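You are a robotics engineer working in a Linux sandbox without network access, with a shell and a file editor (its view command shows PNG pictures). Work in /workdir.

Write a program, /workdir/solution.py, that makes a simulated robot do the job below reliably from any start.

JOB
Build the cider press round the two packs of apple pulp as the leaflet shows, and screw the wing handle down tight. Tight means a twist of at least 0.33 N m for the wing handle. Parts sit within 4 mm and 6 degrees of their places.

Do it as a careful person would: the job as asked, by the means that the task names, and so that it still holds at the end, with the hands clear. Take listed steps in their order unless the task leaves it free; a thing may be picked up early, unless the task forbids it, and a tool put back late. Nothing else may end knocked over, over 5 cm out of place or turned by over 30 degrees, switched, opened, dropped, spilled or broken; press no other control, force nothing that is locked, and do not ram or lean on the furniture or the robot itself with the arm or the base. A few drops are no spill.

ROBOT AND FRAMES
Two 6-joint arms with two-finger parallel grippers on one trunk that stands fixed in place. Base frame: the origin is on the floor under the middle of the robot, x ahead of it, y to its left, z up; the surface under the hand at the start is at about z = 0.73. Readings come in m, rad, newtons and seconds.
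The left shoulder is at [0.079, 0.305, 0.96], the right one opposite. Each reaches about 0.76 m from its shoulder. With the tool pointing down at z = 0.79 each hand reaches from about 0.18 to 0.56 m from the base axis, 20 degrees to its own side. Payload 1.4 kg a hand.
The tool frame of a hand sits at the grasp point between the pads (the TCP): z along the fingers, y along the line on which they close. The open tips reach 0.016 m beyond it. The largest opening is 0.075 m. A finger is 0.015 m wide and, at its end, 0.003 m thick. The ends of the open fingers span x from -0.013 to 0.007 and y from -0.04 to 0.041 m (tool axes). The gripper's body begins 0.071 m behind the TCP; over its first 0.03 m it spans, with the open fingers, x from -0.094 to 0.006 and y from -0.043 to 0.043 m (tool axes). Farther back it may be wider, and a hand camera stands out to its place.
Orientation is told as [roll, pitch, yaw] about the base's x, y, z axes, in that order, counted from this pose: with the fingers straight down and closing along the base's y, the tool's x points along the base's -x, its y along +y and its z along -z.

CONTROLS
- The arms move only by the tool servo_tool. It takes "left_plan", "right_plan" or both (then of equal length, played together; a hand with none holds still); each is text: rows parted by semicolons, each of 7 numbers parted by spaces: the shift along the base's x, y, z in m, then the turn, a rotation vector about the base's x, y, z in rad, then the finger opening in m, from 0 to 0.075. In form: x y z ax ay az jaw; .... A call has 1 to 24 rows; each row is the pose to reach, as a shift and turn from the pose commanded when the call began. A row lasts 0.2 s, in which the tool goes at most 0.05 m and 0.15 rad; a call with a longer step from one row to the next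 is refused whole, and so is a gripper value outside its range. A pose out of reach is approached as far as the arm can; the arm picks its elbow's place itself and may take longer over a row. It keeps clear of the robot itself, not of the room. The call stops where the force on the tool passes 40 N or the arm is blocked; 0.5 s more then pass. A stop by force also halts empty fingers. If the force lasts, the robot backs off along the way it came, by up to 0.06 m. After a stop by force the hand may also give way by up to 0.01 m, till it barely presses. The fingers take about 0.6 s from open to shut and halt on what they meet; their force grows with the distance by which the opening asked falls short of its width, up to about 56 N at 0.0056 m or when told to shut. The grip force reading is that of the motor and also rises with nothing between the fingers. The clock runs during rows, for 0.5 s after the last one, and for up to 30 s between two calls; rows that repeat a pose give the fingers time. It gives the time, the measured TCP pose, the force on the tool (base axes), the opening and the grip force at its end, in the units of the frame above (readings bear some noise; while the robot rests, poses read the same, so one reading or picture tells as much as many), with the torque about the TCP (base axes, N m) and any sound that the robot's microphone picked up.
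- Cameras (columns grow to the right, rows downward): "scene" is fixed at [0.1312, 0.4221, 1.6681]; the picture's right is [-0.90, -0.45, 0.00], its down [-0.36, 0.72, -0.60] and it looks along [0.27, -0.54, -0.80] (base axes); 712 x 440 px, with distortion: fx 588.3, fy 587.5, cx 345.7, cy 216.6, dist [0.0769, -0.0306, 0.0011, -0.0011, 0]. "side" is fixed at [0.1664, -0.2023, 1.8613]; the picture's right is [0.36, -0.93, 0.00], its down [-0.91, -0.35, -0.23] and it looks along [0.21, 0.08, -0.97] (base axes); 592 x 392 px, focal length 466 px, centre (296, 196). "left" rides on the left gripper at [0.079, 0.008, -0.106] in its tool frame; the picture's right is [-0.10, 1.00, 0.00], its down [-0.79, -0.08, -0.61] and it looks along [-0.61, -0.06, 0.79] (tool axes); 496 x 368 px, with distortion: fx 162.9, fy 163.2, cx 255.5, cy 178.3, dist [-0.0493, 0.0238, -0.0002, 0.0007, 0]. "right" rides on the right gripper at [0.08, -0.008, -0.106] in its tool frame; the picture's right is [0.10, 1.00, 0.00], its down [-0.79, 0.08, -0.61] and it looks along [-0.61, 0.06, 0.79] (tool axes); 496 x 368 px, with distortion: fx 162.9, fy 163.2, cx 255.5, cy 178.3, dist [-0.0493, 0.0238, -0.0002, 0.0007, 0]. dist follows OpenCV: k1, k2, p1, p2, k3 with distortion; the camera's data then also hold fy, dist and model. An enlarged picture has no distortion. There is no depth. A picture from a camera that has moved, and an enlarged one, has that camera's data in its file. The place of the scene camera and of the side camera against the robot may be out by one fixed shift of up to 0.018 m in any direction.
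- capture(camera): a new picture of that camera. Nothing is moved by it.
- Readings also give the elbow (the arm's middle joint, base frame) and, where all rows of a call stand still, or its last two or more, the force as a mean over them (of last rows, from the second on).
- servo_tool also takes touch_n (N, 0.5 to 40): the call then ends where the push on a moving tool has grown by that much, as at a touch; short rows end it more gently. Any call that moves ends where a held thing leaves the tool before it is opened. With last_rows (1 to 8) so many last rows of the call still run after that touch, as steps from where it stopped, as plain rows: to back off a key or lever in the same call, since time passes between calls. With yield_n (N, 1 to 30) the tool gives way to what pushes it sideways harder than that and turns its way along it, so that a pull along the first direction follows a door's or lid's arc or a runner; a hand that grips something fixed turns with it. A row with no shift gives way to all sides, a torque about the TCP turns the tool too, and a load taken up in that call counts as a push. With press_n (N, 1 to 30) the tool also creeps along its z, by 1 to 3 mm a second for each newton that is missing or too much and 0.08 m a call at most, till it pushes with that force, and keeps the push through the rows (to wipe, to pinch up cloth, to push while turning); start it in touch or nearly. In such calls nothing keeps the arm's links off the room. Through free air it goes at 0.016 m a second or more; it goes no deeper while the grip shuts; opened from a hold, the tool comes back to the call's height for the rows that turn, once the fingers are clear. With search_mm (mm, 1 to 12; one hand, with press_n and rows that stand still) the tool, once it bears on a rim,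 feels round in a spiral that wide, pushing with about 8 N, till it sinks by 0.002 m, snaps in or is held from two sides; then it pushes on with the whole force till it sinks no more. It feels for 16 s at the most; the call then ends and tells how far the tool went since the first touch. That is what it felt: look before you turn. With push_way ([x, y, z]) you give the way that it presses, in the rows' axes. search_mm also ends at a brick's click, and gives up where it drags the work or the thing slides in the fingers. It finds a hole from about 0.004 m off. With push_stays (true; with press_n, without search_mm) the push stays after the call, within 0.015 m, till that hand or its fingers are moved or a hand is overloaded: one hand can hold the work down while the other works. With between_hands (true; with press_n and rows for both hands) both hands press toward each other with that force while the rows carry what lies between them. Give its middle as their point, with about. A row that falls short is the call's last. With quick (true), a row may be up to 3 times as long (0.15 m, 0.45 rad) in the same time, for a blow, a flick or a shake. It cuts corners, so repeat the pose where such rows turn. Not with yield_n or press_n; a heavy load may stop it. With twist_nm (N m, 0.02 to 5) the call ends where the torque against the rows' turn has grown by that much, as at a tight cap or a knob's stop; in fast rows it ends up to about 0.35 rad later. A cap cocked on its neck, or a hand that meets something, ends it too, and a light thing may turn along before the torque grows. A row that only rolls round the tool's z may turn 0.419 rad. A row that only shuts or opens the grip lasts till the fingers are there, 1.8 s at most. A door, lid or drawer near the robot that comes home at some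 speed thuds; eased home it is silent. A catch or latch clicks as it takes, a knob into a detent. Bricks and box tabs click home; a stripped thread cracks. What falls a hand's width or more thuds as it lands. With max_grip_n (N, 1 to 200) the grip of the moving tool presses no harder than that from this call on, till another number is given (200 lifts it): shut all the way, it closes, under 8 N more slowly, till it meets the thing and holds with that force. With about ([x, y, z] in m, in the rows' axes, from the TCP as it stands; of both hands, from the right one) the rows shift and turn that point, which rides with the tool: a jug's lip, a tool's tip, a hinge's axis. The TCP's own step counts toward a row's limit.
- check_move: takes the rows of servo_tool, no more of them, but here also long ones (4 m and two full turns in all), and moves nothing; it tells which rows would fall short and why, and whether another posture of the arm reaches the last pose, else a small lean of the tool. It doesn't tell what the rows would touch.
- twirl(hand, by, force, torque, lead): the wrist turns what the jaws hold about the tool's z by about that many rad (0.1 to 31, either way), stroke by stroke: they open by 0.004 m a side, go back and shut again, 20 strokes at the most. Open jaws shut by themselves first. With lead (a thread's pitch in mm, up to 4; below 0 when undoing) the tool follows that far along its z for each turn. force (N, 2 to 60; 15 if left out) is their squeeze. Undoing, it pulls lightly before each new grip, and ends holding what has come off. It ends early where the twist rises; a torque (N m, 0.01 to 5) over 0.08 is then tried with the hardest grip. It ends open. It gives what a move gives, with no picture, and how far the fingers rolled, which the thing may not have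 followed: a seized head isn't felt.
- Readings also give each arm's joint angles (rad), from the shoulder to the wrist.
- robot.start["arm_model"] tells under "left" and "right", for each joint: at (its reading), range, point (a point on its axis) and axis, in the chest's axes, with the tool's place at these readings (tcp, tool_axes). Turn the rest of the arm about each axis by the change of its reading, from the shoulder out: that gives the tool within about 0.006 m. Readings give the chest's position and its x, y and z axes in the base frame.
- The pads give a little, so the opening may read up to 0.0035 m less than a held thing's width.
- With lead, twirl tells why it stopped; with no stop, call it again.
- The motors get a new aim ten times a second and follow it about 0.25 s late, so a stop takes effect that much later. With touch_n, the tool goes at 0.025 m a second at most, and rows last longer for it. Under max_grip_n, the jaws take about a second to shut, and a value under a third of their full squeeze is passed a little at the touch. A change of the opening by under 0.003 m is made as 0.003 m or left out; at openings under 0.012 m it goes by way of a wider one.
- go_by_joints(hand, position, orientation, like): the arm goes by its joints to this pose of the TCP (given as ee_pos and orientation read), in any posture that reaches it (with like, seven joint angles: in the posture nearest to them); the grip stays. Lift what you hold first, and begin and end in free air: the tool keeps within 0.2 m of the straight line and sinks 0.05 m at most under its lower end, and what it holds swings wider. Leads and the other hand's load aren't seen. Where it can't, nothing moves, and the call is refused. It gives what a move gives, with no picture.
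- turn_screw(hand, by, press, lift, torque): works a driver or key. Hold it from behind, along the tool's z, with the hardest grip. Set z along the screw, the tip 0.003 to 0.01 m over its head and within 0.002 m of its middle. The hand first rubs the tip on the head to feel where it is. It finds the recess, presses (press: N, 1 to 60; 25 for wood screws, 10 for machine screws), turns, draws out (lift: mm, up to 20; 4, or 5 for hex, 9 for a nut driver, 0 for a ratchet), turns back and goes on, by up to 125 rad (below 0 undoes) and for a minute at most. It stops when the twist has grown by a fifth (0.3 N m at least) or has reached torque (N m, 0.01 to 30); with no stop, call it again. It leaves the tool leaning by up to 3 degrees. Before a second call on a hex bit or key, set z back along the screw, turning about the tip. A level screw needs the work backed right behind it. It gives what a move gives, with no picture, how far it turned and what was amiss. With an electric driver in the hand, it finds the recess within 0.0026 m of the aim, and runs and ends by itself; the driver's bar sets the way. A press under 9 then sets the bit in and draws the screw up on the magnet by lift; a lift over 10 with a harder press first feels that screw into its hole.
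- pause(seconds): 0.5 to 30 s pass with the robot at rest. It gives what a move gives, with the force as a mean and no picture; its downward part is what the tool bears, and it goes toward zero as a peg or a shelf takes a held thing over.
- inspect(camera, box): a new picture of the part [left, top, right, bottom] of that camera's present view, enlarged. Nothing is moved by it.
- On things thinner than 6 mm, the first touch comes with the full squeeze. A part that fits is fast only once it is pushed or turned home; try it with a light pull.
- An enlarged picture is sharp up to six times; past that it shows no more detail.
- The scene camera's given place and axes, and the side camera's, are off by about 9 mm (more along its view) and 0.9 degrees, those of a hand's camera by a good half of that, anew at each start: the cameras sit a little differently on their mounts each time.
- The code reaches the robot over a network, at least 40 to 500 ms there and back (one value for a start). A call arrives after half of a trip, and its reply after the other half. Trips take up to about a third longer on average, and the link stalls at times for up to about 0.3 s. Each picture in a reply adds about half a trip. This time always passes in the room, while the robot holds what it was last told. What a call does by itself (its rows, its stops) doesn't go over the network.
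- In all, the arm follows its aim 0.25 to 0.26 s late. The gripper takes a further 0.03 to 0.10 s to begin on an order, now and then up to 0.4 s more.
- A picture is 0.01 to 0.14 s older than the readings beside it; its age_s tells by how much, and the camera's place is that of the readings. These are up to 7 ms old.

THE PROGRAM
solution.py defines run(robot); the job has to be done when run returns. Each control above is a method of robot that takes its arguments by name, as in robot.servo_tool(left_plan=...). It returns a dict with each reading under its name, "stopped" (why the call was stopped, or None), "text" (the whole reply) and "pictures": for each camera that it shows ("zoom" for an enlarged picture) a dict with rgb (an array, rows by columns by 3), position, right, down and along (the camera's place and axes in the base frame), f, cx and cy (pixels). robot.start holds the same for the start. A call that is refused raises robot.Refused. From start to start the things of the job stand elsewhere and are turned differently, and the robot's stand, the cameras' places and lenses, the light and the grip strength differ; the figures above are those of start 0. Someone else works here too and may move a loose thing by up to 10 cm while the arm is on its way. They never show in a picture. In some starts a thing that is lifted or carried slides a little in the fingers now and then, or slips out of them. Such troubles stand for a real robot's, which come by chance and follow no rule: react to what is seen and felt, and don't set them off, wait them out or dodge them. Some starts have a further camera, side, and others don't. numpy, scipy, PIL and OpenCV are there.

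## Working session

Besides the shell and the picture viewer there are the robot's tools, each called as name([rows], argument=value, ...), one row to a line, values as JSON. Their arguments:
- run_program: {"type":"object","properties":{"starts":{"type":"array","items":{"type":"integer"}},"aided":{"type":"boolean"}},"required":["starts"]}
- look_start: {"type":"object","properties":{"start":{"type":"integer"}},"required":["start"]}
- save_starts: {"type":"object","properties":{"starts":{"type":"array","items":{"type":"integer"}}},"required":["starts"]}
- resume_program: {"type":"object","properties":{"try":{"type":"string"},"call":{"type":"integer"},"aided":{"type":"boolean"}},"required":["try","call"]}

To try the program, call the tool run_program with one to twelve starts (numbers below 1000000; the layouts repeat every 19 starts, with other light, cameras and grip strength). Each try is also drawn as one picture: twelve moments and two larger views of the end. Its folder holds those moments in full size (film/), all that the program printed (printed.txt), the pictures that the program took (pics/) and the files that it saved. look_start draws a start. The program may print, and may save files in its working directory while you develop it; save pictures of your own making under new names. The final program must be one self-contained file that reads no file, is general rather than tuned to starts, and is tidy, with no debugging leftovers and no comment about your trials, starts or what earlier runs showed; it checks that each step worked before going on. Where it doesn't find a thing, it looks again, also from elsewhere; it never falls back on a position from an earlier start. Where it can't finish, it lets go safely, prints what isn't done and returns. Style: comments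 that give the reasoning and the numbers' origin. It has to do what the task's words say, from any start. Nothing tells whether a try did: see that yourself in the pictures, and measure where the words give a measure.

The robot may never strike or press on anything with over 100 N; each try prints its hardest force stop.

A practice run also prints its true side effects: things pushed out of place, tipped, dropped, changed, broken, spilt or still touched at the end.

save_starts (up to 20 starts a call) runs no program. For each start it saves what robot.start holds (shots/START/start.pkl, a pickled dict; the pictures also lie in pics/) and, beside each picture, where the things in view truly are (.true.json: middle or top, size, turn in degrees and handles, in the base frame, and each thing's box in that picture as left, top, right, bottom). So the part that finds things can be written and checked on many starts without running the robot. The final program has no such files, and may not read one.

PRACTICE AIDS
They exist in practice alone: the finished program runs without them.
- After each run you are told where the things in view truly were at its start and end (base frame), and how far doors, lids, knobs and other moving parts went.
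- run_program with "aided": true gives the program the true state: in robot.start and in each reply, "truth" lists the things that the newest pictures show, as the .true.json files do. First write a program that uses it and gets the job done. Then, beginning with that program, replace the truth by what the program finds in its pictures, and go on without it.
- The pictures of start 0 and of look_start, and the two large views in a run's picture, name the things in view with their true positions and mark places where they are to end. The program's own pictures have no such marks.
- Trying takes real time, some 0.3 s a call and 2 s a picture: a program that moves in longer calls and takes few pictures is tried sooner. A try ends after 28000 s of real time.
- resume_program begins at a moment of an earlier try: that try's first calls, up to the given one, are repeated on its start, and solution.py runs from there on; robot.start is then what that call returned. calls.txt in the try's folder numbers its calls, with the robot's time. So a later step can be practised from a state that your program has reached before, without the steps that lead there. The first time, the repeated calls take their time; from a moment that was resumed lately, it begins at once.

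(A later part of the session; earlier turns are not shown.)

```bash
cd /workdir; ls; wc -l src/*; cat /tmp/hunt3.py; cat /tmp/h1.py
```

```text
__pycache__
count.txt
devlib.py
drops
exp
fake.py
lg
mk.sh
mont.py
pics
replay.py
resume.txt
runs
scenes
shots
solution.py
src
start0
tr.py
   120 src/a_geom.py
    80 src/b_kin.py
   207 src/c_shape.py
    88 src/d_view.py
   242 src/e_parts.py
   111 src/f_belief.py
   222 src/g_arm.py
   141 src/h_sight.py
   200 src/i_cell.py
   152 src/j_route.py
   316 src/k_find.py
   311 src/l_plan.py
    89 src/l_tip.py
   294 src/m_work.py
   162 src/n_wing.py
    32 src/z_job.py
  2767 total
from scipy.spatial import cKDTree
LEVEL=float(os.environ.get('LEVEL',0.035))
def crests(colour):
    gx, gy = (cv2.Sobel(colour, cv2.CV_32F, *d, scale=1 / 8) for d in ((1, 0), (0, 1)))
    xx, xy, yy = (cv2.GaussianBlur((a * b).sum(2), (0, 0), 0.5) for a, b in ((gx, gx), (gx, gy), (gy, gy)))
    power, angle = np.hypot(xx - yy, 2 * xy), np.arctan2(2 * xy, xx - yy)
    px = np.float32(level_grid((0, 0), power.shape, 1)[..., ::-1])
    step = np.dstack([np.cos(angle / 2), np.sin(angle / 2)])
    beside = [cv2.remap(power, px + s * step, None, cv2.INTER_LINEAR, borderMode=cv2.BORDER_REPLICATE) for s in (-1, 1)]
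    strength = (power > beside[0]) * (power >= beside[1]) * power / (power + LEVEL ** 2 + 0.5 * cv2.GaussianBlur(power, (0, 0), 3))
    return np.dstack([np.cos(angle), np.sin(angle)]) * strength[..., None]

class Hunt:
    STEP = 0.003
    def __init__(self, cell, shots, low, high):
        self.cell, self.shots, self.low, self.rng = cell, shots, np.array(low), np.random.default_rng(int(os.environ.get('SEED',4)))
        self.images = [self.unexplained(shot) for shot in shots]
        self.grid = np.stack(np.meshgrid(*(np.arange(a, b, self.STEP) for a, b in zip(low, high)), indexing="ij"), -1)
        self.room = np.full(self.grid.shape[:3], 0.05)
        for shape, T in cell.obstacles():
            local = apply(inv(T), self.grid)
            close = ((local > shape.low - 0.05) & (local < shape.high + 0.05)).all(3)
            self.room[close] = np.minimum(self.room[close], shape.distance(local[close]))
    def unexplained(self, shot):
        cell, view = self.cell, shot.view
        pixels = level_grid((0, 0), (view.height, view.width), 1)[..., ::-1].reshape(-1, 2)
        coarse = level_grid((1, 1), (view.height, view.width), 3)[..., ::-1]
        rays = view.rays(coarse)
        lengths = np.linalg.norm(rays, axis=1)
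        depth = np.min([shape.depth(inv(T)[:3, 3], rays / lengths[:, None] @ T[:3, :3]) for shape, T in cell.screens(shot)], 0) / lengths
        depth = cv2.resize(np.float32(depth.reshape(coarse.shape[:2])), (view.width, view.height), interpolation=cv2.INTER_NEAREST)
        known = []
        for thing in cell.things:
            X = inv(shot.T) @ thing.T
            known.append(np.hstack(Outline(view, thing.shape, X, cell.screens(shot, thing), 2000).place(X)[:2]))
        px, normals = np.hsplit(np.vstack(known), 2)
        away, k = cKDTree(px).query(pixels, distance_upper_bound=6)
        field, near = crests(view.colour).reshape(-1, 2), np.isfinite(away)
        (nx, ny), k = normals[k[near]].T, k[near]
        alike = (field[near] * np.c_[nx * nx - ny * ny, 2 * nx * ny]).sum(1) / (np.linalg.norm(field[near], axis=1) + 1e-6)
        field[near] *= (1 - np.exp(-(((pixels[near] - px[k]) * normals[k]).sum(1) / 2.5) ** 4) * np.clip(alike, 0, 1) ** 2)[:, None]
        field = field.reshape(view.height, view.width, 2)
        return {blur: np.dstack([2.5 * blur * (cv2.GaussianBlur(field, (0, 0), blur) - BP*cv2.GaussianBlur(field, (0, 0), 3 + 2 * blur)), depth]) for blur in (3, 2, 1.2)}
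    def score(self, e, poses, blur, slack):
        e = np.float32(e); total = count = 0
        for shot, images in zip(self.shots, self.images):
            X = np.float32(inv(shot.T) @ poses)
            eye = inv(X)[:, :3, 3]
            front = np.maximum(*(eye @ e[:, k:k + 3].T - (e[:, :3] * e[:, k:k + 3]).sum(1) for k in (6, 9))) > 0
            (x, y, z), (dx, dy, dz) = (np.moveaxis((X[:, :3, :3].reshape(-1, 3) @ e[:, k:k + 3].T).reshape(len(X), 3, -1) + X[:, :3, 3:] * (k == 0), 1, 0) for k in (0, 3))
            (fx,fy),(cx,cy)=np.float32(shot.view.focal),np.float32(shot.view.centre-.5)
            f = cv2.remap(images[blur], x / z*fx+cx, y / z*fy+cy, cv2.INTER_NEAREST)
            tx, ty = dx - x / z * dz, dy - y / z * dz
            seen = front & (z < f[..., 2] + 0.003)
            total += (seen * (f[..., 0] * (ty * ty - tx * tx) - 2 * f[..., 1] * tx * ty) / (tx * tx + ty * ty + 0.1)).sum(1)
            count += seen.sum(1)
        at = np.clip(np.round((apply(poses, e[:, :3]) - self.low) / self.STEP).astype(int), 0, np.array(self.room.shape) - 1)
        gaps = self.room[at[..., 0], at[..., 1], at[..., 2]].min(1)
        return total / (count + REG * len(e) * len(self.shots)) - 30 * np.maximum(slack[0] - gaps, 0) - 10 * np.maximum(gaps - slack[1], 0)
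    def climb(self, edges, poses, slack, counts):
        pts = edges[:, :3]; size = np.sqrt((pts ** 2).mean(0)) + 0.002
        for (blur, scatter, n), keep in zip(((3, 0.003, 32), (3, 0.003, 48), (2, 0.002, 64), (2, 0.0015, 64), (1.2, 0.001, 96), (1.2, 0.001, 96), (1.2, 0, 96)), counts):
            few = edges[np.unique(np.linspace(0, len(edges) - 1, n).astype(int))]
            scores = np.concatenate([self.score(few, part, blur, (slack[0] - scatter, slack[1] + scatter)) for part in np.array_split(poses, len(poses) // 2000 + 1)])
            best = np.argsort(-scores)[:20 * keep]
            P = poses[best]
            spread = np.einsum("hij,j,hkj->hik", P[:, :3, :3], size, P[:, :3, :3]).reshape(-1, 9)
            _, first = np.unique(np.round(np.c_[P[:, :3, 3], spread, P[:, :3, :3]@pts.mean(0)] / 0.012), axis=0, return_index=True)
            best = best[np.sort(first)[:keep]]
            poses, scores = poses[best], scores[best]
            if scatter:
                moves = np.tile(np.eye(4), (15 * len(poses), 1, 1))
                draws = self.rng.normal(size=(len(moves), 6)) * scatter * (self.rng.random((len(moves), 6)) < 0.6)
                moves[:, :3, 3] = draws[:, :3] * np.sqrt(size / size.mean())
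                moves[:, :3, :3] = Rotation.from_rotvec(draws[:, 3:] / np.sqrt((size ** 2).sum() - size ** 2+0.01**2)).as_matrix()
                poses = np.vstack([poses, np.repeat(poses, 15, 0) @ moves])
        return poses, scores
    def sticks(self, N=500000):
        rng = self.rng
        stick = np.zeros((8, 12)); stick[:, 0], stick[:, 3], stick[:, 7], stick[:, 10] = np.linspace(-0.018, 0.018, 8), 1, 1, -1
        free = self.grid[(self.room > 0.003) & (self.room < 0.05)]
        poses = shifted(np.eye(4), free[rng.integers(len(free), size=N)])
        way = rng.normal(size=(N, 3)) * [1, 1, 0.6]
        poses[:, :3, :3] = frames(way, rng)
        return self.climb(stick, poses, (0.004, 1), (4000, 2500, 1500, 1000, 600, 400, 300))
    def search(self, shape, count, N=200000):
        rng = self.rng
        edges = shape.edges[shape.edges[:, 14] == 0].copy()
        edges[:, :3] -= shape.middle
        self.top = sticks, scores = self.sticks()
        k, j = rng.choice(len(sticks), N, p=scores**2/(scores**2).sum()), rng.integers(len(edges), size=N)
        R = frames(sticks[k, :3, 0] * rng.choice([-1, 1], (N, 1)), rng) @ frames(edges[j, 3:6], rng).transpose(0, 2, 1)
        poses = shifted(np.eye(4), sticks[k, :3, 3] - (R @ edges[j, :3, None])[..., 0]); poses[:, :3, :3] = R
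        poses, scores = self.climb(edges, poses, (-0.002, 0.003), (3000, 1500, 800, 400, 200, 100, 100))
        found = []
        for T, s in zip(poses @ pose(None, -shape.middle), scores):
            if len(found) < count and all(shape.distance(apply(inv(other) @ T, shape.points)).max() > 0.008 for _, other in found):
                found.append((s, T))
        return found
def frames(x, rng):
    x = x / np.linalg.norm(x, axis=1, keepdims=True)
    y = np.cross(x, rng.normal(size=x.shape)); y /= np.linalg.norm(y, axis=1, keepdims=True)
    return np.stack([x, y, np.cross(x, y)], -1)
BP=float(os.environ.get('BP',0.7)); REG=float(os.environ.get('REG',0.25))
import sys,time; sys.path.insert(0,'/workdir')
from devlib import *
exec(open('/tmp/hunt3.py').read())
for name in sys.argv[1:]:
    w,shots,wanted,spot,steps=load('drops/039_start%s.pkl'%name); c=w.cell; del c.fixtures[3:]
    t=time.time()
    for s in shots:
        for m in [c.pan]+c.boards(): c.track(s,m)
    sh=c.kinds[wanted[0]].shape; m=apply(spot,sh.middle)
    H=Hunt(c,shots,[m[0]-.19,m[1]-.19,TABLE_Z-0.01],[m[0]+.19,m[1]+.19,TABLE_Z+0.17]); t1=time.time()
    F=H.search(sh,8); t2=time.time(); out=[]
    for s_,T in F:
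        with c.belief.trial():
            th,q=w.scout.examine(wanted[0],T,shots); out.append((q,s_,th.T)); c.things.remove(th)
    print(name,'%.0f+%.0f+%.0fs'%(t1-t,t2-t1,time.time()-t2),'top',H.top[1][[0,-1]])
    out.sort(key=lambda o:-o[0]-o[1])
    for q,s_,T in out[:int(os.environ.get('TOP',5))]: print('  q%.2f %.3f'%(q,s_),mm(apply(T,sh.middle)),np.round(T[2,:3],2))
    ims=[]
    for s in shots[:4]:
        im=draw(s.view,[(sh,inv(s.T)@out[0][2])],496/s.view.width)
        for a,b in s.view.project(apply(inv(s.T)@H.top[0][:100],[[-.018,0,0],[.018,0,0]]))*496/s.view.width: cv2.line(im,tuple(map(int,a)),tuple(map(int,b)),(255,0,255),1)
        ims.append(im)
    mont(ims,'/tmp/h_%s.png'%name,4,0.7)
```

```bash
cd /workdir; cat src/k_find.py
```

```text
# ------------------------------------------------------------ finding things
def level_grid(low, high, step):
    """Points [row, column, 2] of a level plane; rows run along x and columns along y."""
    return np.stack(np.meshgrid(*(np.arange(a, b, step) for a, b in zip(low, high)), indexing="ij"), -1)


def patch(middle, half_x, half_y, height):
    """Points all through a box that stands on `middle`."""
    steps = np.linspace(-1, 1, 4)
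    return np.array(list(itertools.product(half_x * steps, half_y * steps, (0, height)))) + middle


def laid_flat(shot, image, grid, z):
    """What `image` (of the shot's size) shows at each point of a level plane, and where that is in view."""
    pts = apply(inv(shot.T), np.dstack([grid, np.full(grid.shape[:2], z)]))
    px = shot.view.project(pts)
    seen = shot.view.inside(px) & (pts[..., 2] > 0.05)
    return cv2.remap(image, px.astype(np.float32), None, cv2.INTER_LINEAR, borderMode=cv2.BORDER_REPLICATE), seen


def redness(rgb):
    """1 for the red paint, 0 for oak and all else."""
    c = rgb.astype(np.float32)
    return np.clip(((c[..., 0] - c[..., 1:].max(-1)) / (c[..., 0] + 20) - 0.42) / 0.12, 0, 1)


def red_at(shot, pts):
    column, row = np.round(shot.view.project(apply(inv(shot.T), pts))).astype(int).T
    return redness(shot.view.rgb[np.clip(row, 0, shot.view.height - 1), np.clip(column, 0, shot.view.width - 1)]).mean()


def near(shots, T):
    """The shots that have the place T in view, the finest first."""
    places = {shot: apply(inv(shot.T), T[:3, 3]) for shot in shots}
    shots = [shot for shot, p in places.items() if p[2] > 0.02 and shot.view.inside(shot.view.project(p), -40)]
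    return sorted(shots, key=lambda shot: norm(places[shot]) / shot.view.focal[0])


def resting(shape, up):
    """The pose of a shape on level ground at the origin, with its own direction `up` pointing up."""
    up = unit(up)
    R = rot(unit(np.cross(up, UP) + [1e-9, 0, 0]) * math.acos(up[2]))
    pts = shape.points @ R.T
    return pose(R, -np.r_[(R @ shape.middle)[:2], pts[:, 2].min()])


class Relief:
    """The level edges on which several shots agree, layer by layer over a piece of the table.

    An edge that lies in a layer falls on the same line from every camera; all others are scattered.
    """

    STEP, LAYER = 0.0025, 0.003

    def __init__(self, cell, shots, low, high):
        self.shots, self.grid, self.layers = shots, level_grid(low, high, self.STEP), {}
        self.images = []
        for shot in shots:
            view = shot.view
            px = level_grid((4, 4), (view.height, view.width), 8)[..., ::-1]
            hidden = cell.hidden(shot, apply(shot.T, 1.5 * view.rays(px))).reshape(px.shape[:2])
            free = cv2.resize(cv2.erode(np.float32(~hidden), None), (view.width, view.height))
            self.images.append(np.dstack([view.colour, free]))

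    def layer(self, k):
        if k not in self.layers:
            total, count = 0, 1.0
            for shot, image in zip(self.shots, self.images):
                flat, seen = laid_flat(shot, image, self.grid, TABLE_Z + k * self.LAYER)
                seen = np.float32(seen) * flat[..., 3]
                total, count = total + edge_field(flat[..., :3].copy()) * seen[..., None], count + seen
            self.layers[k] = cv2.split(cv2.GaussianBlur(total / count[..., None], (0, 0), 0.7))
        return self.layers[k]

    def search(self, shape, rests, span, count, front):
        """Scores and poses of the best `count` places beyond x = `front` for a shape in any of `rests`, turned by up to `span`."""
        best, poses = np.full(self.grid.shape[:2], -1, np.float32), []
        which = np.zeros(best.shape, int)
        for rest in rests:
            eye = apply(inv(rest), [0, 0, 50])
            points, tangents, _, sharp = shape.outline(eye)
            ranges = np.linalg.norm(sharp - eye, axis=1)
            shown = shape.depth(eye, (sharp - eye) / ranges[:, None], 0.0006) > ranges - 0.0012
            points, tangents = apply(rest, points), tangents @ rest[:3, :3].T
            pick = np.nonzero(shown & (np.abs(tangents[:, 2]) < 0.6))[0]
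            pick = pick[np.linspace(0, len(pick) - 1, min(len(pick), 90)).astype(int)]
            points, angles = points[pick], np.arctan2(tangents[pick, 1], tangents[pick, 0])
            layers = [self.layer(round((z - TABLE_Z) / self.LAYER)) for z in points[:, 2]]
            for yaw in np.linspace(0, span, math.ceil(span * np.linalg.norm(points[:, :2], axis=1).max() / 0.005), False):
                score = np.zeros_like(best)
                for (i, j), angle, layer in zip(np.round(points @ rz(-yaw)[:, :2] / self.STEP).astype(int), angles, layers):
                    here = np.s_[max(-i, 0):len(best) - max(i, 0), max(-j, 0):best.shape[1] - max(j, 0)]
                    there = np.s_[max(i, 0):len(best) - max(-i, 0), max(j, 0):best.shape[1] - max(-j, 0)]
                    score[here] += math.cos(2 * (angle + yaw)) * layer[0][there] - math.sin(2 * (angle + yaw)) * layer[1][there]
                score /= len(points)
                which[score > best] = len(poses)
                best = np.maximum(best, score)
                poses.append(pose(rz(yaw)) @ rest)
        best[self.grid[..., 0] < front] = -1
        found = []
        for _ in range(count):
            at = np.unravel_index(best.argmax(), best.shape)
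            found.append((float(best[at]), shifted(poses[which[at]], [*self.grid[at], 0])))
            best[np.linalg.norm(self.grid - self.grid[at], axis=2) < 0.012] = -1
        return found


# How each kind may lie: its direction that points up, and the turn (degrees) after which it looks the same.
# A part that was set down on a board's edge leans by about 20 degrees, or has fallen over.
RESTS = {"board": [(UP, 180)], "full rack": [(UP, 360)], "hoop": [(UP, 180)],
         "plate": [(UP, 360), ((1, 0, 0), 360), ((0.5, 0, -1), 360)],
         "block": [(UP, 180), ((0, 1, 0), 180)], "stave": [(UP, 180), ((1, 0, 0), 180)],
         "collar": [(UP, 1), ((0.4, 0, 1), 360)],
         "pack": [(UP, 360), ((1, 0, 0), 180), ((-1, 0, 0), 180)],
         "wing": [(UP, 180), ((0.4, 0, 1), 360), ((0, 0.3, 1), 360), (-UP, 180)] + [((1, y, 0), 360) for y in (-0.2, 0, 0.2)]}
LOOKALIKES = {"hoop": range(12, 180, 12), "pack": [90]}    # turns that only a close fit tells apart
PLACES = level_grid((0.15, -0.7), (0.95, 0.7), 0.005)
WING_CORE = [[0, -0.035, 0.022], [0, -0.012, 0.02], [0, 0.012, 0.02], [0, 0.035, 0.022]]
GROUNDS = ["full rack", "board"]
PARTS = ["pack", "pack", "hoop", "plate", "plate", "block", "collar", "wing"]


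def allowance(thing, shots):
    """What to add to a candidate's score, for its kind and the way it lies."""
    up = thing.T[2, 2]
    if thing.name == "wing":
        return 0.3 * np.mean([red_at(shot, apply(thing.T, WING_CORE)) for shot in near(shots, thing.T)[:4]]) - 0.15 - 0.08 * (up < -0.5)
    # Standing staves hide each other, any two long edges pass for a lying one, and packs are lumpy.
    return {"full rack": 0.08, "stave": 0.14 if up > 0.5 else -0.08, "pack": 0.04}.get(thing.name, 0)


class Scout:
    """Finds the pan and the parts, and finds them again when they have been moved."""

    def __init__(self, cell):
        self.cell = cell
        self.before = {arm: [] for arm in cell.arms.values()}

    def red_disc(self, shot):
        """For each point of PLACES, how much a shot shows a red disc of the pan's size there."""
        r = np.linalg.norm(level_grid((-0.17, -0.17), (0.171, 0.171), 0.005), axis=2)
        disc, ring = r < 0.095, (r > 0.135) & (r < 0.17)
        red, seen = laid_flat(shot, redness(shot.view.rgb), PLACES, TABLE_Z + 0.04)
        return cv2.filter2D(red * seen, -1, np.float32(disc / disc.sum() - ring / ring.sum()))

    def bearing(self, shot, pan):
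        """Take in the direction in which a shot shows the red disc, which is true to about 8 mm; returns if it did."""
        score = self.red_disc(shot) * (np.linalg.norm(PLACES - pan.T[:2, 3], axis=2) < 0.12)
        if score.max() > 0.55:
            peak = np.r_[PLACES.reshape(-1, 2)[score.argmax()], TABLE_Z]
            ray = unit(peak - shot.T[:3, 3]) @ pan.T[:3, :3]
            info = block_diag(np.eye(3) - np.outer(ray, ray), np.zeros((3, 3))) / 0.008 ** 2
            self.cell.belief.fuse(pan, shot, inv(shot.T) @ pose(pan.T[:3, :3], peak), info)
        self.cell.belief.retire(shot)
        return score.max() > 0.55

    def find_pan(self):
        """The pan is the red disc on which the cameras agree; its spout and rib tell its turn."""
        cell = self.cell
        shots = [cell.shoot(camera) for camera in cell.cameras.values()]
        spot = PLACES.reshape(-1, 2)[cv2.GaussianBlur(sum(map(self.red_disc, shots)), (0, 0), 4).argmax()]
        pan = cell.add("pan", None, pose(None, [*spot, TABLE_Z]), spread6([40, 40, 0.5], [0.05, 0.05, 6]))
        cameras = [cell.cameras[shot.name] for shot in shots if self.bearing(shot, pan)]
        shots = [cell.shoot(camera, 1.15 * pan.shape.points + pan.T[:3, 3]) for camera in cameras]
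        # The slots repeat every 45 degrees.
        for turns in ((-15, 0, 15), range(0, 360, 45)):
            cell.choose_turn(pan, shots, turns)
        fits = [cell.track(shot, pan) for shot in shots]
        for shot in shots:
            cell.belief.retire(shot)
        if any(fit and fit.good for fit in fits):
            cell.pan = pan
        else:
            cell.forget(pan)
        return cell.pan is not None

    def set_out(self):
        """Calibrate arms and cameras, and find the pan, the boards and all the parts."""
        cell = self.cell
        # Till the things are known, the hands keep over the height of the tallest: first the spindle, then the staves.
        cell.fixtures.append((box_shape(0.25, 1.0, -0.9, 0.9, TABLE_Z, TABLE_Z + 0.21, step=0.1), np.eye(4)))
        middle = patch([0.5, 0, TABLE_Z], 0.12, 0.25, 0.05)
        for arm in cell.arms.values():
            park(cell, arm, middle)
            cell.find_fingers(arm)
        tries = 0
        while not self.find_pan():
            if (tries := tries + 1) > 2:
                raise Trouble("the pan is not to be seen")
            for arm in cell.arms.values():
                vantage(cell, arm, middle, self.before[arm])
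        cell.fixtures[-1] = box_shape(0.25, 1.0, -0.9, 0.9, TABLE_Z, TABLE_Z + 0.125, step=0.1), np.eye(4)
        place = pose(None, cell.pan.T[:3, 3] + [0.15, 0, 0])
        leaflet = cell.add("leaflet", None, place, spread6([20, 20, 1], [0.2, 1.5, 4]))
        for camera in cell.cameras.values():
            if camera.parent is None:
                cell.look(camera, [leaflet])
        rack = next(t for t in self.find(GROUNDS + PARTS) if t.name == "full rack")
        del cell.fixtures[-1]
        # The staves are easier to find together; each is looked at before it is taken.
        rack.kind = cell.kinds["rack"]
        for place in RACK_PLACES:
            cell.add("stave", rack, pose(None, place), spread6([0.8, 2, 0.3], [0.5, 1, 1.5])).attach(None)

    def views(self, arm, pts, count):
        """Shots of the points from new places of a hand's camera, and from the fixed cameras while nothing hides them."""
        cell, shots, own = self.cell, [], self.cell.cameras[arm.hand]
        fixed = [camera for camera in cell.cameras.values() if camera.parent is None]
        for k in range(count + 1):
            if k < count:
                vantage(cell, arm, pts, self.before[arm])
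                # The pan is a mark for where the camera is.
                if all(fit.good for fit in cell.look(own, [cell.pan]).values()):
                    shots.append(cell.shoot(own, pts))
            elif fixed:
                park(cell, arm, pts)
            for camera in list(fixed):
                if k == count or cell.hidden(camera, pts).mean() < 0.04:
                    shots.append(cell.shoot(camera, pts))
                    fixed.remove(camera)
        return [shot for shot in shots if shot]

    def survey(self):
        """Shots of the table on both sides of the pan."""
        cell, shots, middle = self.cell, [], self.cell.pan.T[:3, 3]
        for hand, arm in cell.arms.items():
            camera, pts = cell.cameras[hand], patch(middle, 0.15, 0.15, 0.15)
            # Two postures round the pan calibrate the arm roughly; at first its camera may be out by 0.1 rad.
            for _ in range(2):
                vantage(cell, arm, pts, self.before[arm])
                if len(self.before[arm]) == 1:
                    self.bearing(cell.shoot(camera), cell.pan)
                cell.look(camera, [cell.pan])
            side = patch(middle + [-0.04, 0.32 * SIDE[hand], 0], 0.22, 0.19, 0.08)
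            shots += self.views(arm, side, 4)
            park(cell, arm, pts)
        return shots

    def find(self, wanted, spot=None):
        """Find things of the wanted kinds, round `spot` or anywhere, looking from ever new places; returns them."""
        cell, shots, found, wanted, visited = self.cell, [], [], list(wanted), []
        low, high = (None, None) if spot is None else (spot[:2] - 0.2, spot[:2] + 0.2)
        for attempt, enough in enumerate((0.72, 0.72, 0.7, 0.68, 0.66, 0.64)):
            if spot is None:
                low, high = (0.15, cell.pan.T[1, 3] - 0.6), cell.pan.T[:2, 3] + [0.25, 0.65]
                shots += self.survey()
            else:
                arm, half = cell.arms["left" if spot[1] > 0 else "right"], 0.08 if attempt else 0.15
                shots += self.views(arm, patch([*spot[:2], TABLE_Z], half, half, 0.1), 2)
                visited.append(spot)
            doubts = []
            for group in ([name for name in wanted if (name in GROUNDS) == first] for first in (True, False)):
                if group:
                    things, spots = self.identify(shots, group, low, high, enough)
                    found, doubts = found + things, doubts + spots
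                    for thing in things:
                        wanted.remove(thing.name)
            if not wanted:
                break
            fresh = [p for p in doubts if all(norm(p - old) > 0.04 for old in visited)]
            spot = fresh[0] if fresh and attempt != 2 else None
        for shot in shots:
            cell.belief.retire(shot)
        if wanted:
            raise Trouble("not to be seen: " + ", ".join(wanted))
        return found

    def examine(self, name, T, shots):
        """Add a thing at about the pose T and fit it to the shots; returns it and how well its edges show."""
        cell = self.cell
        thing = cell.add(name, None, T, np.zeros(6))
        lean = 0.1 if name in GROUNDS else 0.25 / thing.shape.radius
        thing.loosen(spread6([3, 3, min(3, 5 * lean)], [lean, lean, 5]), pose(None, apply(T, thing.shape.middle)))
        fits = [fit for shot in near(shots, T) if (fit := cell.track(shot, thing))]
        return thing, sum(fit.quality * fit.stretches for fit in fits) / (10 + sum(fit.stretches for fit in fits))

    def overlaps(self, name, T, depth):
        """Whether a thing at T would lie in the pan, or reach into a thing that is known."""
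        shape = self.cell.kinds[name].shape
        return norm((apply(T, shape.middle) - self.cell.pan.T[:3, 3])[:2]) < 0.12 or any(clearance(shape, T, t.shape, t.T, 0.001)[0] < -depth
                   or (t.name == name and norm(apply(T, shape.middle) - apply(t.T, shape.middle)) < 0.4 * shape.radius)
                   for t in self.cell.things)

    def identify(self, shots, wanted, low, high, enough):
        """Add those of the `wanted` kinds that the shots show between two corners with a score of `enough`.

        The right kind in the right place scores 0.7 to 1, wood grain and shadows under 0.65. Each
        thing found sharpens what is known of the cameras, so the search is repeated for the rest.
        Returns the things, and the places of the best candidates that fell short.
        """
        cell, relief, tries, found, doubts = self.cell, Relief(self.cell, shots, low, high), [], [], []
        for name in dict.fromkeys(wanted):
            shape, count, hits = cell.kinds[name].shape, wanted.count(name), []
            for up, span in RESTS[name]:
                rests = [shifted(resting(shape, up), [0, 0, TABLE_Z + z]) for z in (0, BOARD)[:2 - (name in GROUNDS)]]
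                best = relief.search(shape, rests, span * DEG, count + 25, cell.front())
                best = list(itertools.islice((hit for hit in best if not self.overlaps(name, hit[1], 0.011)), count + 3))
                hits += best + [(score, turned(T, a * DEG * UP, apply(T, shape.middle)))
                                for score, T in best[:count] for a in LOOKALIKES.get(name, ())]
            for score, T in hits:
                with cell.belief.trial():
                    thing, quality = self.examine(name, T, shots)
                    tries.append((score + quality + allowance(thing, shots), name, thing.T))
                    cell.things.remove(thing)
        wanted = list(wanted)
        for score, name, T in sorted(tries, key=lambda one: -one[0]):
            if name in wanted and not self.overlaps(name, T, 0.006):
                if score >= enough:
                    found.append(self.examine(name, T, shots)[0])
                    wanted.remove(name)
                else:
                    doubts.append(apply(T, cell.kinds[name].shape.middle))
        if found and wanted:
            more, doubts = self.identify(shots, wanted, low, high, enough)
            found += more
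        return found, doubts
```

```bash
cd /workdir; cat src/m_work.py; cat src/z_job.py
```

```text
# ------------------------------------------------------------------ handling
WEIGHTS = {"pack": 2.7, "stave": 0.4, "hoop": 1.8, "plate": 0.5, "block": 0.6, "collar": 1.1, "wing": 2.4}    # N


def support(fits):
    """The share of good ones among the fits; one that saw little of the thing counts less."""
    return np.average([0] + [fit.good for fit in fits], weights=[0.1] + [min(fit.stretches, 20) for fit in fits])


class Worker:
    """Takes, carries and seats parts."""

    def __init__(self, cell, scout):
        self.cell, self.scout, self.width = cell, scout, 0.0

    def shows(self, thing, base, point, enough, wider=False):
        """Measure a thing against `base`; returns whether it shows where it should, or with `wider` near there."""
        if (there := support(self.cell.measure(thing, base, point, enough)) > 0.45) or not wider:
            return there
        thing.loosen(spread6(6, 8), pose(None, thing.middle))
        pts = thing.middle + 1.4 * (apply(thing.T, thing.shape.points) - thing.middle)
        with self.cell.all_views(pts, [base] * isinstance(base, Thing)) as shots:
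            return support(self.cell.reconcile(thing, shots)) > 0.55

    def make_room(self, arm, postures, pts):
        """Have the other arm out of the way of an arm's postures, with its camera on the points."""
        cell, other = self.cell, self.cell.other(arm)
        shun = [(shape, T) for shape, poses in arm.bodies(postures, np.full(len(postures), 0.075)) for T in poses]
        frames = other.stand @ links(other.hand, other.q[None])
        if (other.room(other.q[None], 0.075, shun, 0.03)[0] < 0.03 or shadow(cell, frames, pts)[0] > 0.2
                or sight(cell.cameras[other.hand], frames, pts)[0].min() == 0):
            park(cell, other, pts, shun)

    def set_fingers(self, arm, opening):
        """Change the opening, first drawing the hand away if the fingers would sweep over something."""
        if abs(arm.opening - opening) < 0.002:
            return
        sweep = np.linspace(arm.opening, opening, 4)
        for back, up in ((0, 0), (0, 0.03), (0.03, 0.03), (0, 0.06), (0.05, 0.06), (0.08, 0.1)):
            T = shifted(arm.T, [-back, 0, up])
            q, reserve = arm.solve(T)
            if reserve > 0.02 and arm.room(np.tile(q, (4, 1)), sweep, self.cell.obstacles(arm), 0.006).min() >= 0.006:
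                if up:
                    travel(self.cell, arm, T)
                break
        arm.fingers(opening)

    def holds(self, arm):
        # The pads give by up to 3.5 mm, and packs are lumpy.
        return max(self.width - 0.008, 0.3 * self.width) < arm.opening < self.width + 0.005

    def grasp(self, call):
        """Close the fingers on a part."""
        arm, thing, grip = call.arm, call.station.thing, call.grip
        thing.relabel(call.turn)
        self.set_fingers(arm, call.opening)
        travel(self.cell, arm, shifted(thing.T @ grip, call.off))
        for share, within in ((0.45, 0.002), (0, 0.0012)):
            thing.loosen(spread6([1.5, 1.5, 0.3], [0.3, 0.3, 1.5]), pose(None, thing.middle))
            if not self.shows(thing, arm, grip[:3, 3], within):
                raise Trouble(f"the {thing.name} is not where it was")
            arm.settle(shifted(thing.T @ grip, share * call.off), within)
        self.width = call.width
        arm.fingers(0)
        if not self.holds(arm):
            arm.fingers(call.opening)
            arm.line(shifted(arm.T, call.off))
            raise Trouble(f"the fingers have missed the {thing.name}")

    def take(self, call):
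        cell, arm, thing, grip = self.cell, call.arm, call.station.thing, call.grip
        self.grasp(call)
        # Closing, the pads have centred the part and turned it flat against them, unless they meet it aslant.
        thing.attach(arm)
        thing.loosen(spread6([1, 4, 1], [4, 2, 4]), arm.T)
        A, rough, aslant = adjoint(inv(grip)), 1 + 1000 * thing.kind.rough, np.abs(grip[:3, 1]).max() < 0.99
        firm = 1 / spread6([4, 0.4 * rough, 4], np.array([0.6 * rough, 6, 0.6 * rough]) + 4 * aslant) ** 2
        cell.belief.fuse(thing, arm, inv(grip), A.T @ np.diag(firm) @ A)
        arm.held, arm.load = thing, (WEIGHTS[thing.name], apply(thing.local, thing.shape.middle))
        arm.line(shifted(arm.T, call.station.lift), 0.008)

    def in_hand(self, call, base, enough):
        """Measure the held part against `base`; returns the call as it suits the way the part now sits."""
        arm, thing = call.arm, call.arm.held
        # It may have slid between the pads, or turned about the line on which they close.
        thing.loosen(spread6([1.5, 0.1, 1.5], [0.3, 2, 0.3]), arm.T)
        if not (self.holds(arm) and self.shows(thing, base, thing.shape.middle * [1, 1, 0], enough, wider=True)):
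            raise Trouble(f"the {thing.name} is not in the fingers as it was")
        shift, turn = gap(inv(thing.local), call.grip)
        if norm(shift) > 0.003 or norm(turn) > 3 * DEG:
            call = call.station.as_held(arm)
        if call is None:
            raise Trouble(f"the {thing.name} has shifted too far in the fingers")
        return call

    def carry(self, call):
        """Bring the held part over its place."""
        call = self.in_hand(call, call.arm, 0.002)
        travel(self.cell, call.arm, call.tool(call.station.lift))
        return self.in_hand(call, call.station.base, 0.001)

    def lower(self, call, height, steer):
        """Lower the held part to `height` over its place; returns if it got there.

        If it catches, it is pushed and shaken a little, and `steer`, the aim's offset, is changed against its error.
        """
        arm, foot, push = call.arm, call.arm.held.shape.middle * [1, 1, 0], 0.0
        for k, radius in enumerate((0, 0, 0.0015, 0.003, 0)):
            if call.height() < height + 0.002:
                break
            # The joints' friction holds the hand back by some millimetres, so it is then asked to go deeper.
            depth = height - 0.003 * k
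            if k > 1 or (k and call.height() > height + 0.005):
                # A lower aim alone would bend the wrist and cock the part, so the push is put in as a force.
                depth, push = call.height() - 0.002, 1.5 * k
                if 0 < call.station.entry < call.height() + 0.002:
                    # It stands on the rim, where it slides only under a light push.
                    push = 1.0
                    steer[:2] -= np.clip((apply(arm.held.T, foot) - apply(call.T, foot))[:2] / 2, -0.0015, 0.0015)
            aim = arm.aim_for(call.tool(steer + depth * UP), -push * UP, apply(arm.held.local, foot))
            circle = [shifted(aim, radius * rz(a)[:, 0]) for a in np.arange(9) * math.pi / 4] if radius else []
            arm.move([*circle, aim], 0.004)
        there = call.height() < height + 0.002
        if push:
            arm.move([arm.aim_for(call.tool(steer + call.height() * UP))], 0.008)
        return there

    def put(self, call, careful=True):
        """Set the held part down in its place, and let go; with care, only as long as it shows in the fingers."""
        arm, thing, seat, base = call.arm, call.arm.held, call.station.seat, call.station.base
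        foot, entry, steer = thing.shape.middle * [1, 1, 0], max(call.station.entry, call.drop), np.zeros(3)
        for _ in range(4):
            arm.settle(call.tool((entry + 0.006) * UP), 0.0012, apply(thing.local, foot))
            with contextlib.suppress(*[Trouble] * (not careful)):
                call = self.in_hand(call, base, 0.0005 if call.station.entry else 0.0015)
            arm.settle(call.tool((entry + 0.004) * UP), 0.0007, apply(thing.local, foot))
            arm.trim -= arm.stale_trim()
            if all(self.lower(call, height - 0.001, steer) for height in (max(entry - 0.006, call.drop), call.drop)):
                if seat and seat.name == "wing":
                    self.start_thread(call)
                return self.let_go(call)
            arm.line(call.tool((entry + 0.008) * UP), 0.008)
            # What it caught on stands loose, and may have been pushed.
            base.loosen(spread6([2, 2, 0], [0, 0, 0.5]))
            steer *= 0.5
        raise Trouble(f"the {thing.name} won't go home")

    def start_thread(self, call):
        """Press the held wing handle on the spindle, and turn it by up to a quarter so that the thread takes."""
        arm, hub = call.arm, apply(call.arm.held.local, [0, 0, 0])
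        stroke = screwed(arm.T, self.cell.pan.T[:3, 3], np.arange(0, 91, 5) * DEG)
        q, reserve = arm.solve(stroke)
        free = (reserve > STRETCH) & (arm.room(q, call.opening, self.cell.obstacles(arm), 0.004) > 0.002)
        stroke = stroke[:1 + np.cumprod(free[1:]).sum()]
        for tools in (stroke[:1], stroke):
            arm.move([arm.aim_for(T, -5 * UP, hub) for T in tools], 0.012)
        arm.move([arm.aim_for(arm.T)], 0.004)
        call.off = stroke[-1, :3, :3] @ stroke[0, :3, :3].T @ call.off

    def let_go(self, call):
        arm, thing = call.arm, call.arm.held
        # Relieved of the weight, the arm would spring up.
        before = arm.aim_for(arm.T)
        arm.load = 0.0, np.zeros(3)
        arm.move([arm.aim_for(arm.T) @ inv(before) @ arm.aim], 0.008)
        fall = call.height()
        arm.release()
        thing.local = shifted(thing.T, -fall * UP)
        thing.loosen(spread6(1.5, 1.5))
        arm.fingers(call.opening)
        arm.retrim()
        arm.line(shifted(arm.T, call.off), 0.01)

    def seated(self, thing, seat):
        """Whether a part is within the 4 mm and 6 degrees that the job allows, less what the cameras may be out."""
        place = self.cell.pan.T @ seat.local
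        if seat.name in ("collar", "wing"):
            turn = tilt_of(thing.T)
        else:
            turn = min(norm(gap(place @ T, thing.T)[1]) for T in thing.kind.turns)
        return norm(thing.middle - apply(place, thing.shape.middle)) < 0.0038 and turn < 5 * DEG

    def lift_clear(self, arm):
        """Draw the held part straight up, if it is still between others, in a slot or on the spindle."""
        thing = arm.held
        if room([(thing.shape, thing.T[None])], self.cell.obstacles(arm), 0.004)[0] < 0.004:
            with contextlib.suppress(Trouble):
                arm.line(shifted(arm.T, lift_of(self.cell, thing, thing.T)), 0.008)

    def set_down(self, arm):
        """Get rid of the held part at a free place: upright if the grip allows, else just as it is held."""
        cell, thing = self.cell, arm.held
        for up, drops in ((UP, (0.001, 0.005)), (thing.T[2, :3], (0.002, 0.01, 0.025))):
            calls = [station.as_held(arm) for station in rests(cell, thing, cell.obstacles(), up, drops)]
            for call in sorted(filter(None, calls), key=lambda call: call.cost)[:3]:
                with contextlib.suppress(Trouble):
                    if arm.held and self.holds(arm):
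                        travel(cell, arm, call.tool(call.station.lift))
                        self.put(call, careful=False)
            if not (arm.held and self.holds(arm)):
                return
        # With no way to a free place, it is left on whatever is right below.
        q, reserve = arm.solve(tools := shifted(arm.T, np.outer(np.arange(0, -0.3, -0.003), UP)))
        free = (reserve > 0.02) & (arm.room(q, arm.opening, cell.obstacles(arm), 0.002, (thing.shape, thing.local)) > 0.001)
        with contextlib.suppress(Trouble):
            arm.line(tools[np.cumprod(free[1:]).sum()], 0.008)
        arm.fingers(arm.opening + 0.012)

    def withdraw(self, arm):
        """Raise the hand over all that may stand on the table."""
        up = max(0.04, TABLE_Z + 0.16 - arm.T[2, 3])
        for back in (0, 0.04, 0.08, 0.12, -0.04):
            with contextlib.suppress(Trouble):
                return travel(self.cell, arm, shifted(arm.T, [-back, 0, up]))

    def whereabouts(self, thing):
        """Look at a part that has been let go, and search for it if it isn't there; returns the part."""
        cell = self.cell
        # The pan and the boards stand loose, and may have been nudged.
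        for base in (cell.pan, *cell.boards()):
            base.loosen(spread6([0.3, 0.3, 0], [0, 0, 0.15]))
        if self.shows(thing, cell.pan, thing.shape.middle, 0.0007, wider=True):
            return thing
        # It may be anywhere within 10 cm and more, so the hands keep over that ground.
        spot = np.r_[thing.middle[:2], TABLE_Z]
        cell.forget(thing)
        cell.fixtures.append((box_shape(-0.14, 0.14, -0.14, 0.14, 0, 0.12, step=0.1), pose(None, spot)))
        try:
            return self.scout.find([thing.name], spot)[0]
        finally:
            del cell.fixtures[-1]

    def recover(self, arm, thing):
        """After a mishap, empty the hand and draw it away."""
        if arm.held and self.holds(arm):
            self.lift_clear(arm)
            self.set_down(arm)
        arm.release()
        self.withdraw(arm)
        thing.loosen(spread6(1.5, 1.5))

    def move_on(self, things, seat):
        """Take one of the things a leg on its way to a seat; returns it."""
        first, second = plan(self.cell, things, seat)
        arm, thing, ends = first.arm, first.station.thing, [first.postures(), second.postures()]
        try:
            self.make_room(arm, np.vstack([*ends, np.linspace(ends[0][1], ends[1][1], 6)]), apply(second.T, thing.shape.corners))
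            self.take(first)
            self.put(self.carry(second))
        except Trouble:
            thing.kind.mistrust(first.grip)
            self.recover(arm, thing)
        return thing

    def stand_up(self, pack):
        """Give a pack on its flat side the next of the pushes that stand it up; returns it."""
        cell = self.cell
        way, arm, R = best_righting(cell, pack)
        tools, board = way.tools(R), way.board
        try:
            self.make_room(arm, arm.solve(tools)[0], apply(pack.T, pack.shape.corners))
            self.set_fingers(arm, 0)
            travel(cell, arm, shifted(tools[0], 0.03 * UP))
            if not self.shows(pack, arm, way.spot, 0.002) or norm(pack.middle - apply(way.course[0], pack.shape.middle)) > 0.004:
                return pack
            arm.settle(tools[0], 0.002)
            pack.reset(None, way.poses[-1], spread6(3, 3))
            way.push(arm, R)
            arm.line(tools[-1], 0.008)
        except Trouble:
            pack.loosen(spread6(3, 3))
        self.withdraw(arm)
        # The board is loose, and may have slid a little with all that stands on it.
        for thing in cell.things:
            if thing not in (pack, board) and (np.abs(apply(inv(board.T), thing.middle)) < board.shape.high)[:2].all():
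                thing.attach(board)
        board.loosen(spread6([3, 3, 0], [0, 0, 1]))
        cell.measure(board, cell.pan, board.shape.middle, 0.002)
        return pack

    def fill(self, seat):
        """Bring a part to a seat, by as many legs and tries as it takes; returns the part."""
        things = [t for t in self.cell.things if t.name == seat.name and not t.fitted]
        for _ in range(14):
            handy = [t for t in things if not on_flat_side(t)]
            thing = self.whereabouts(self.move_on(handy, seat) if handy else self.stand_up(things[0]))
            if self.seated(thing, seat):
                thing.fitted = True
                thing.attach(self.cell.pan)
                return thing
            things = [thing]
        raise Trouble(f"a {seat.name} could not be fitted")


# ------------------------------------------------------------------- the job
def stand_clear(worker):
    """Set down whatever a hand still holds, and take both hands away from the press."""
    cell = worker.cell
    for arm in cell.arms.values():
        with contextlib.suppress(Trouble, cell.robot.Refused):
            if arm.held and worker.holds(arm):
                worker.set_down(arm)
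            arm.release()
            if cell.pan:
                park(cell, arm, patch(cell.pan.T[:3, 3], 0.1, 0.1, 0.2))


def run(robot):
    cell = Cell(robot)
    worker = Worker(cell, Scout(cell))
    steps = leaflet_steps()
    try:
        worker.scout.set_out()
        while steps:
            seats = stave_order(cell, steps[0]) if steps[0][0].name == "stave" else steps[0]
            for seat in seats:
                part = worker.fill(seat)
            if part.name == "wing":
                Handle(worker, part).screw_down()
            del steps[0]
        print("The press is built and the wing handle is tight.")
    except (Trouble, robot.Refused) as trouble:
        print(f"Stopped, as {trouble}. Not done: " + ", ".join(seats[0].name for seats in steps))
    stand_clear(worker)
```

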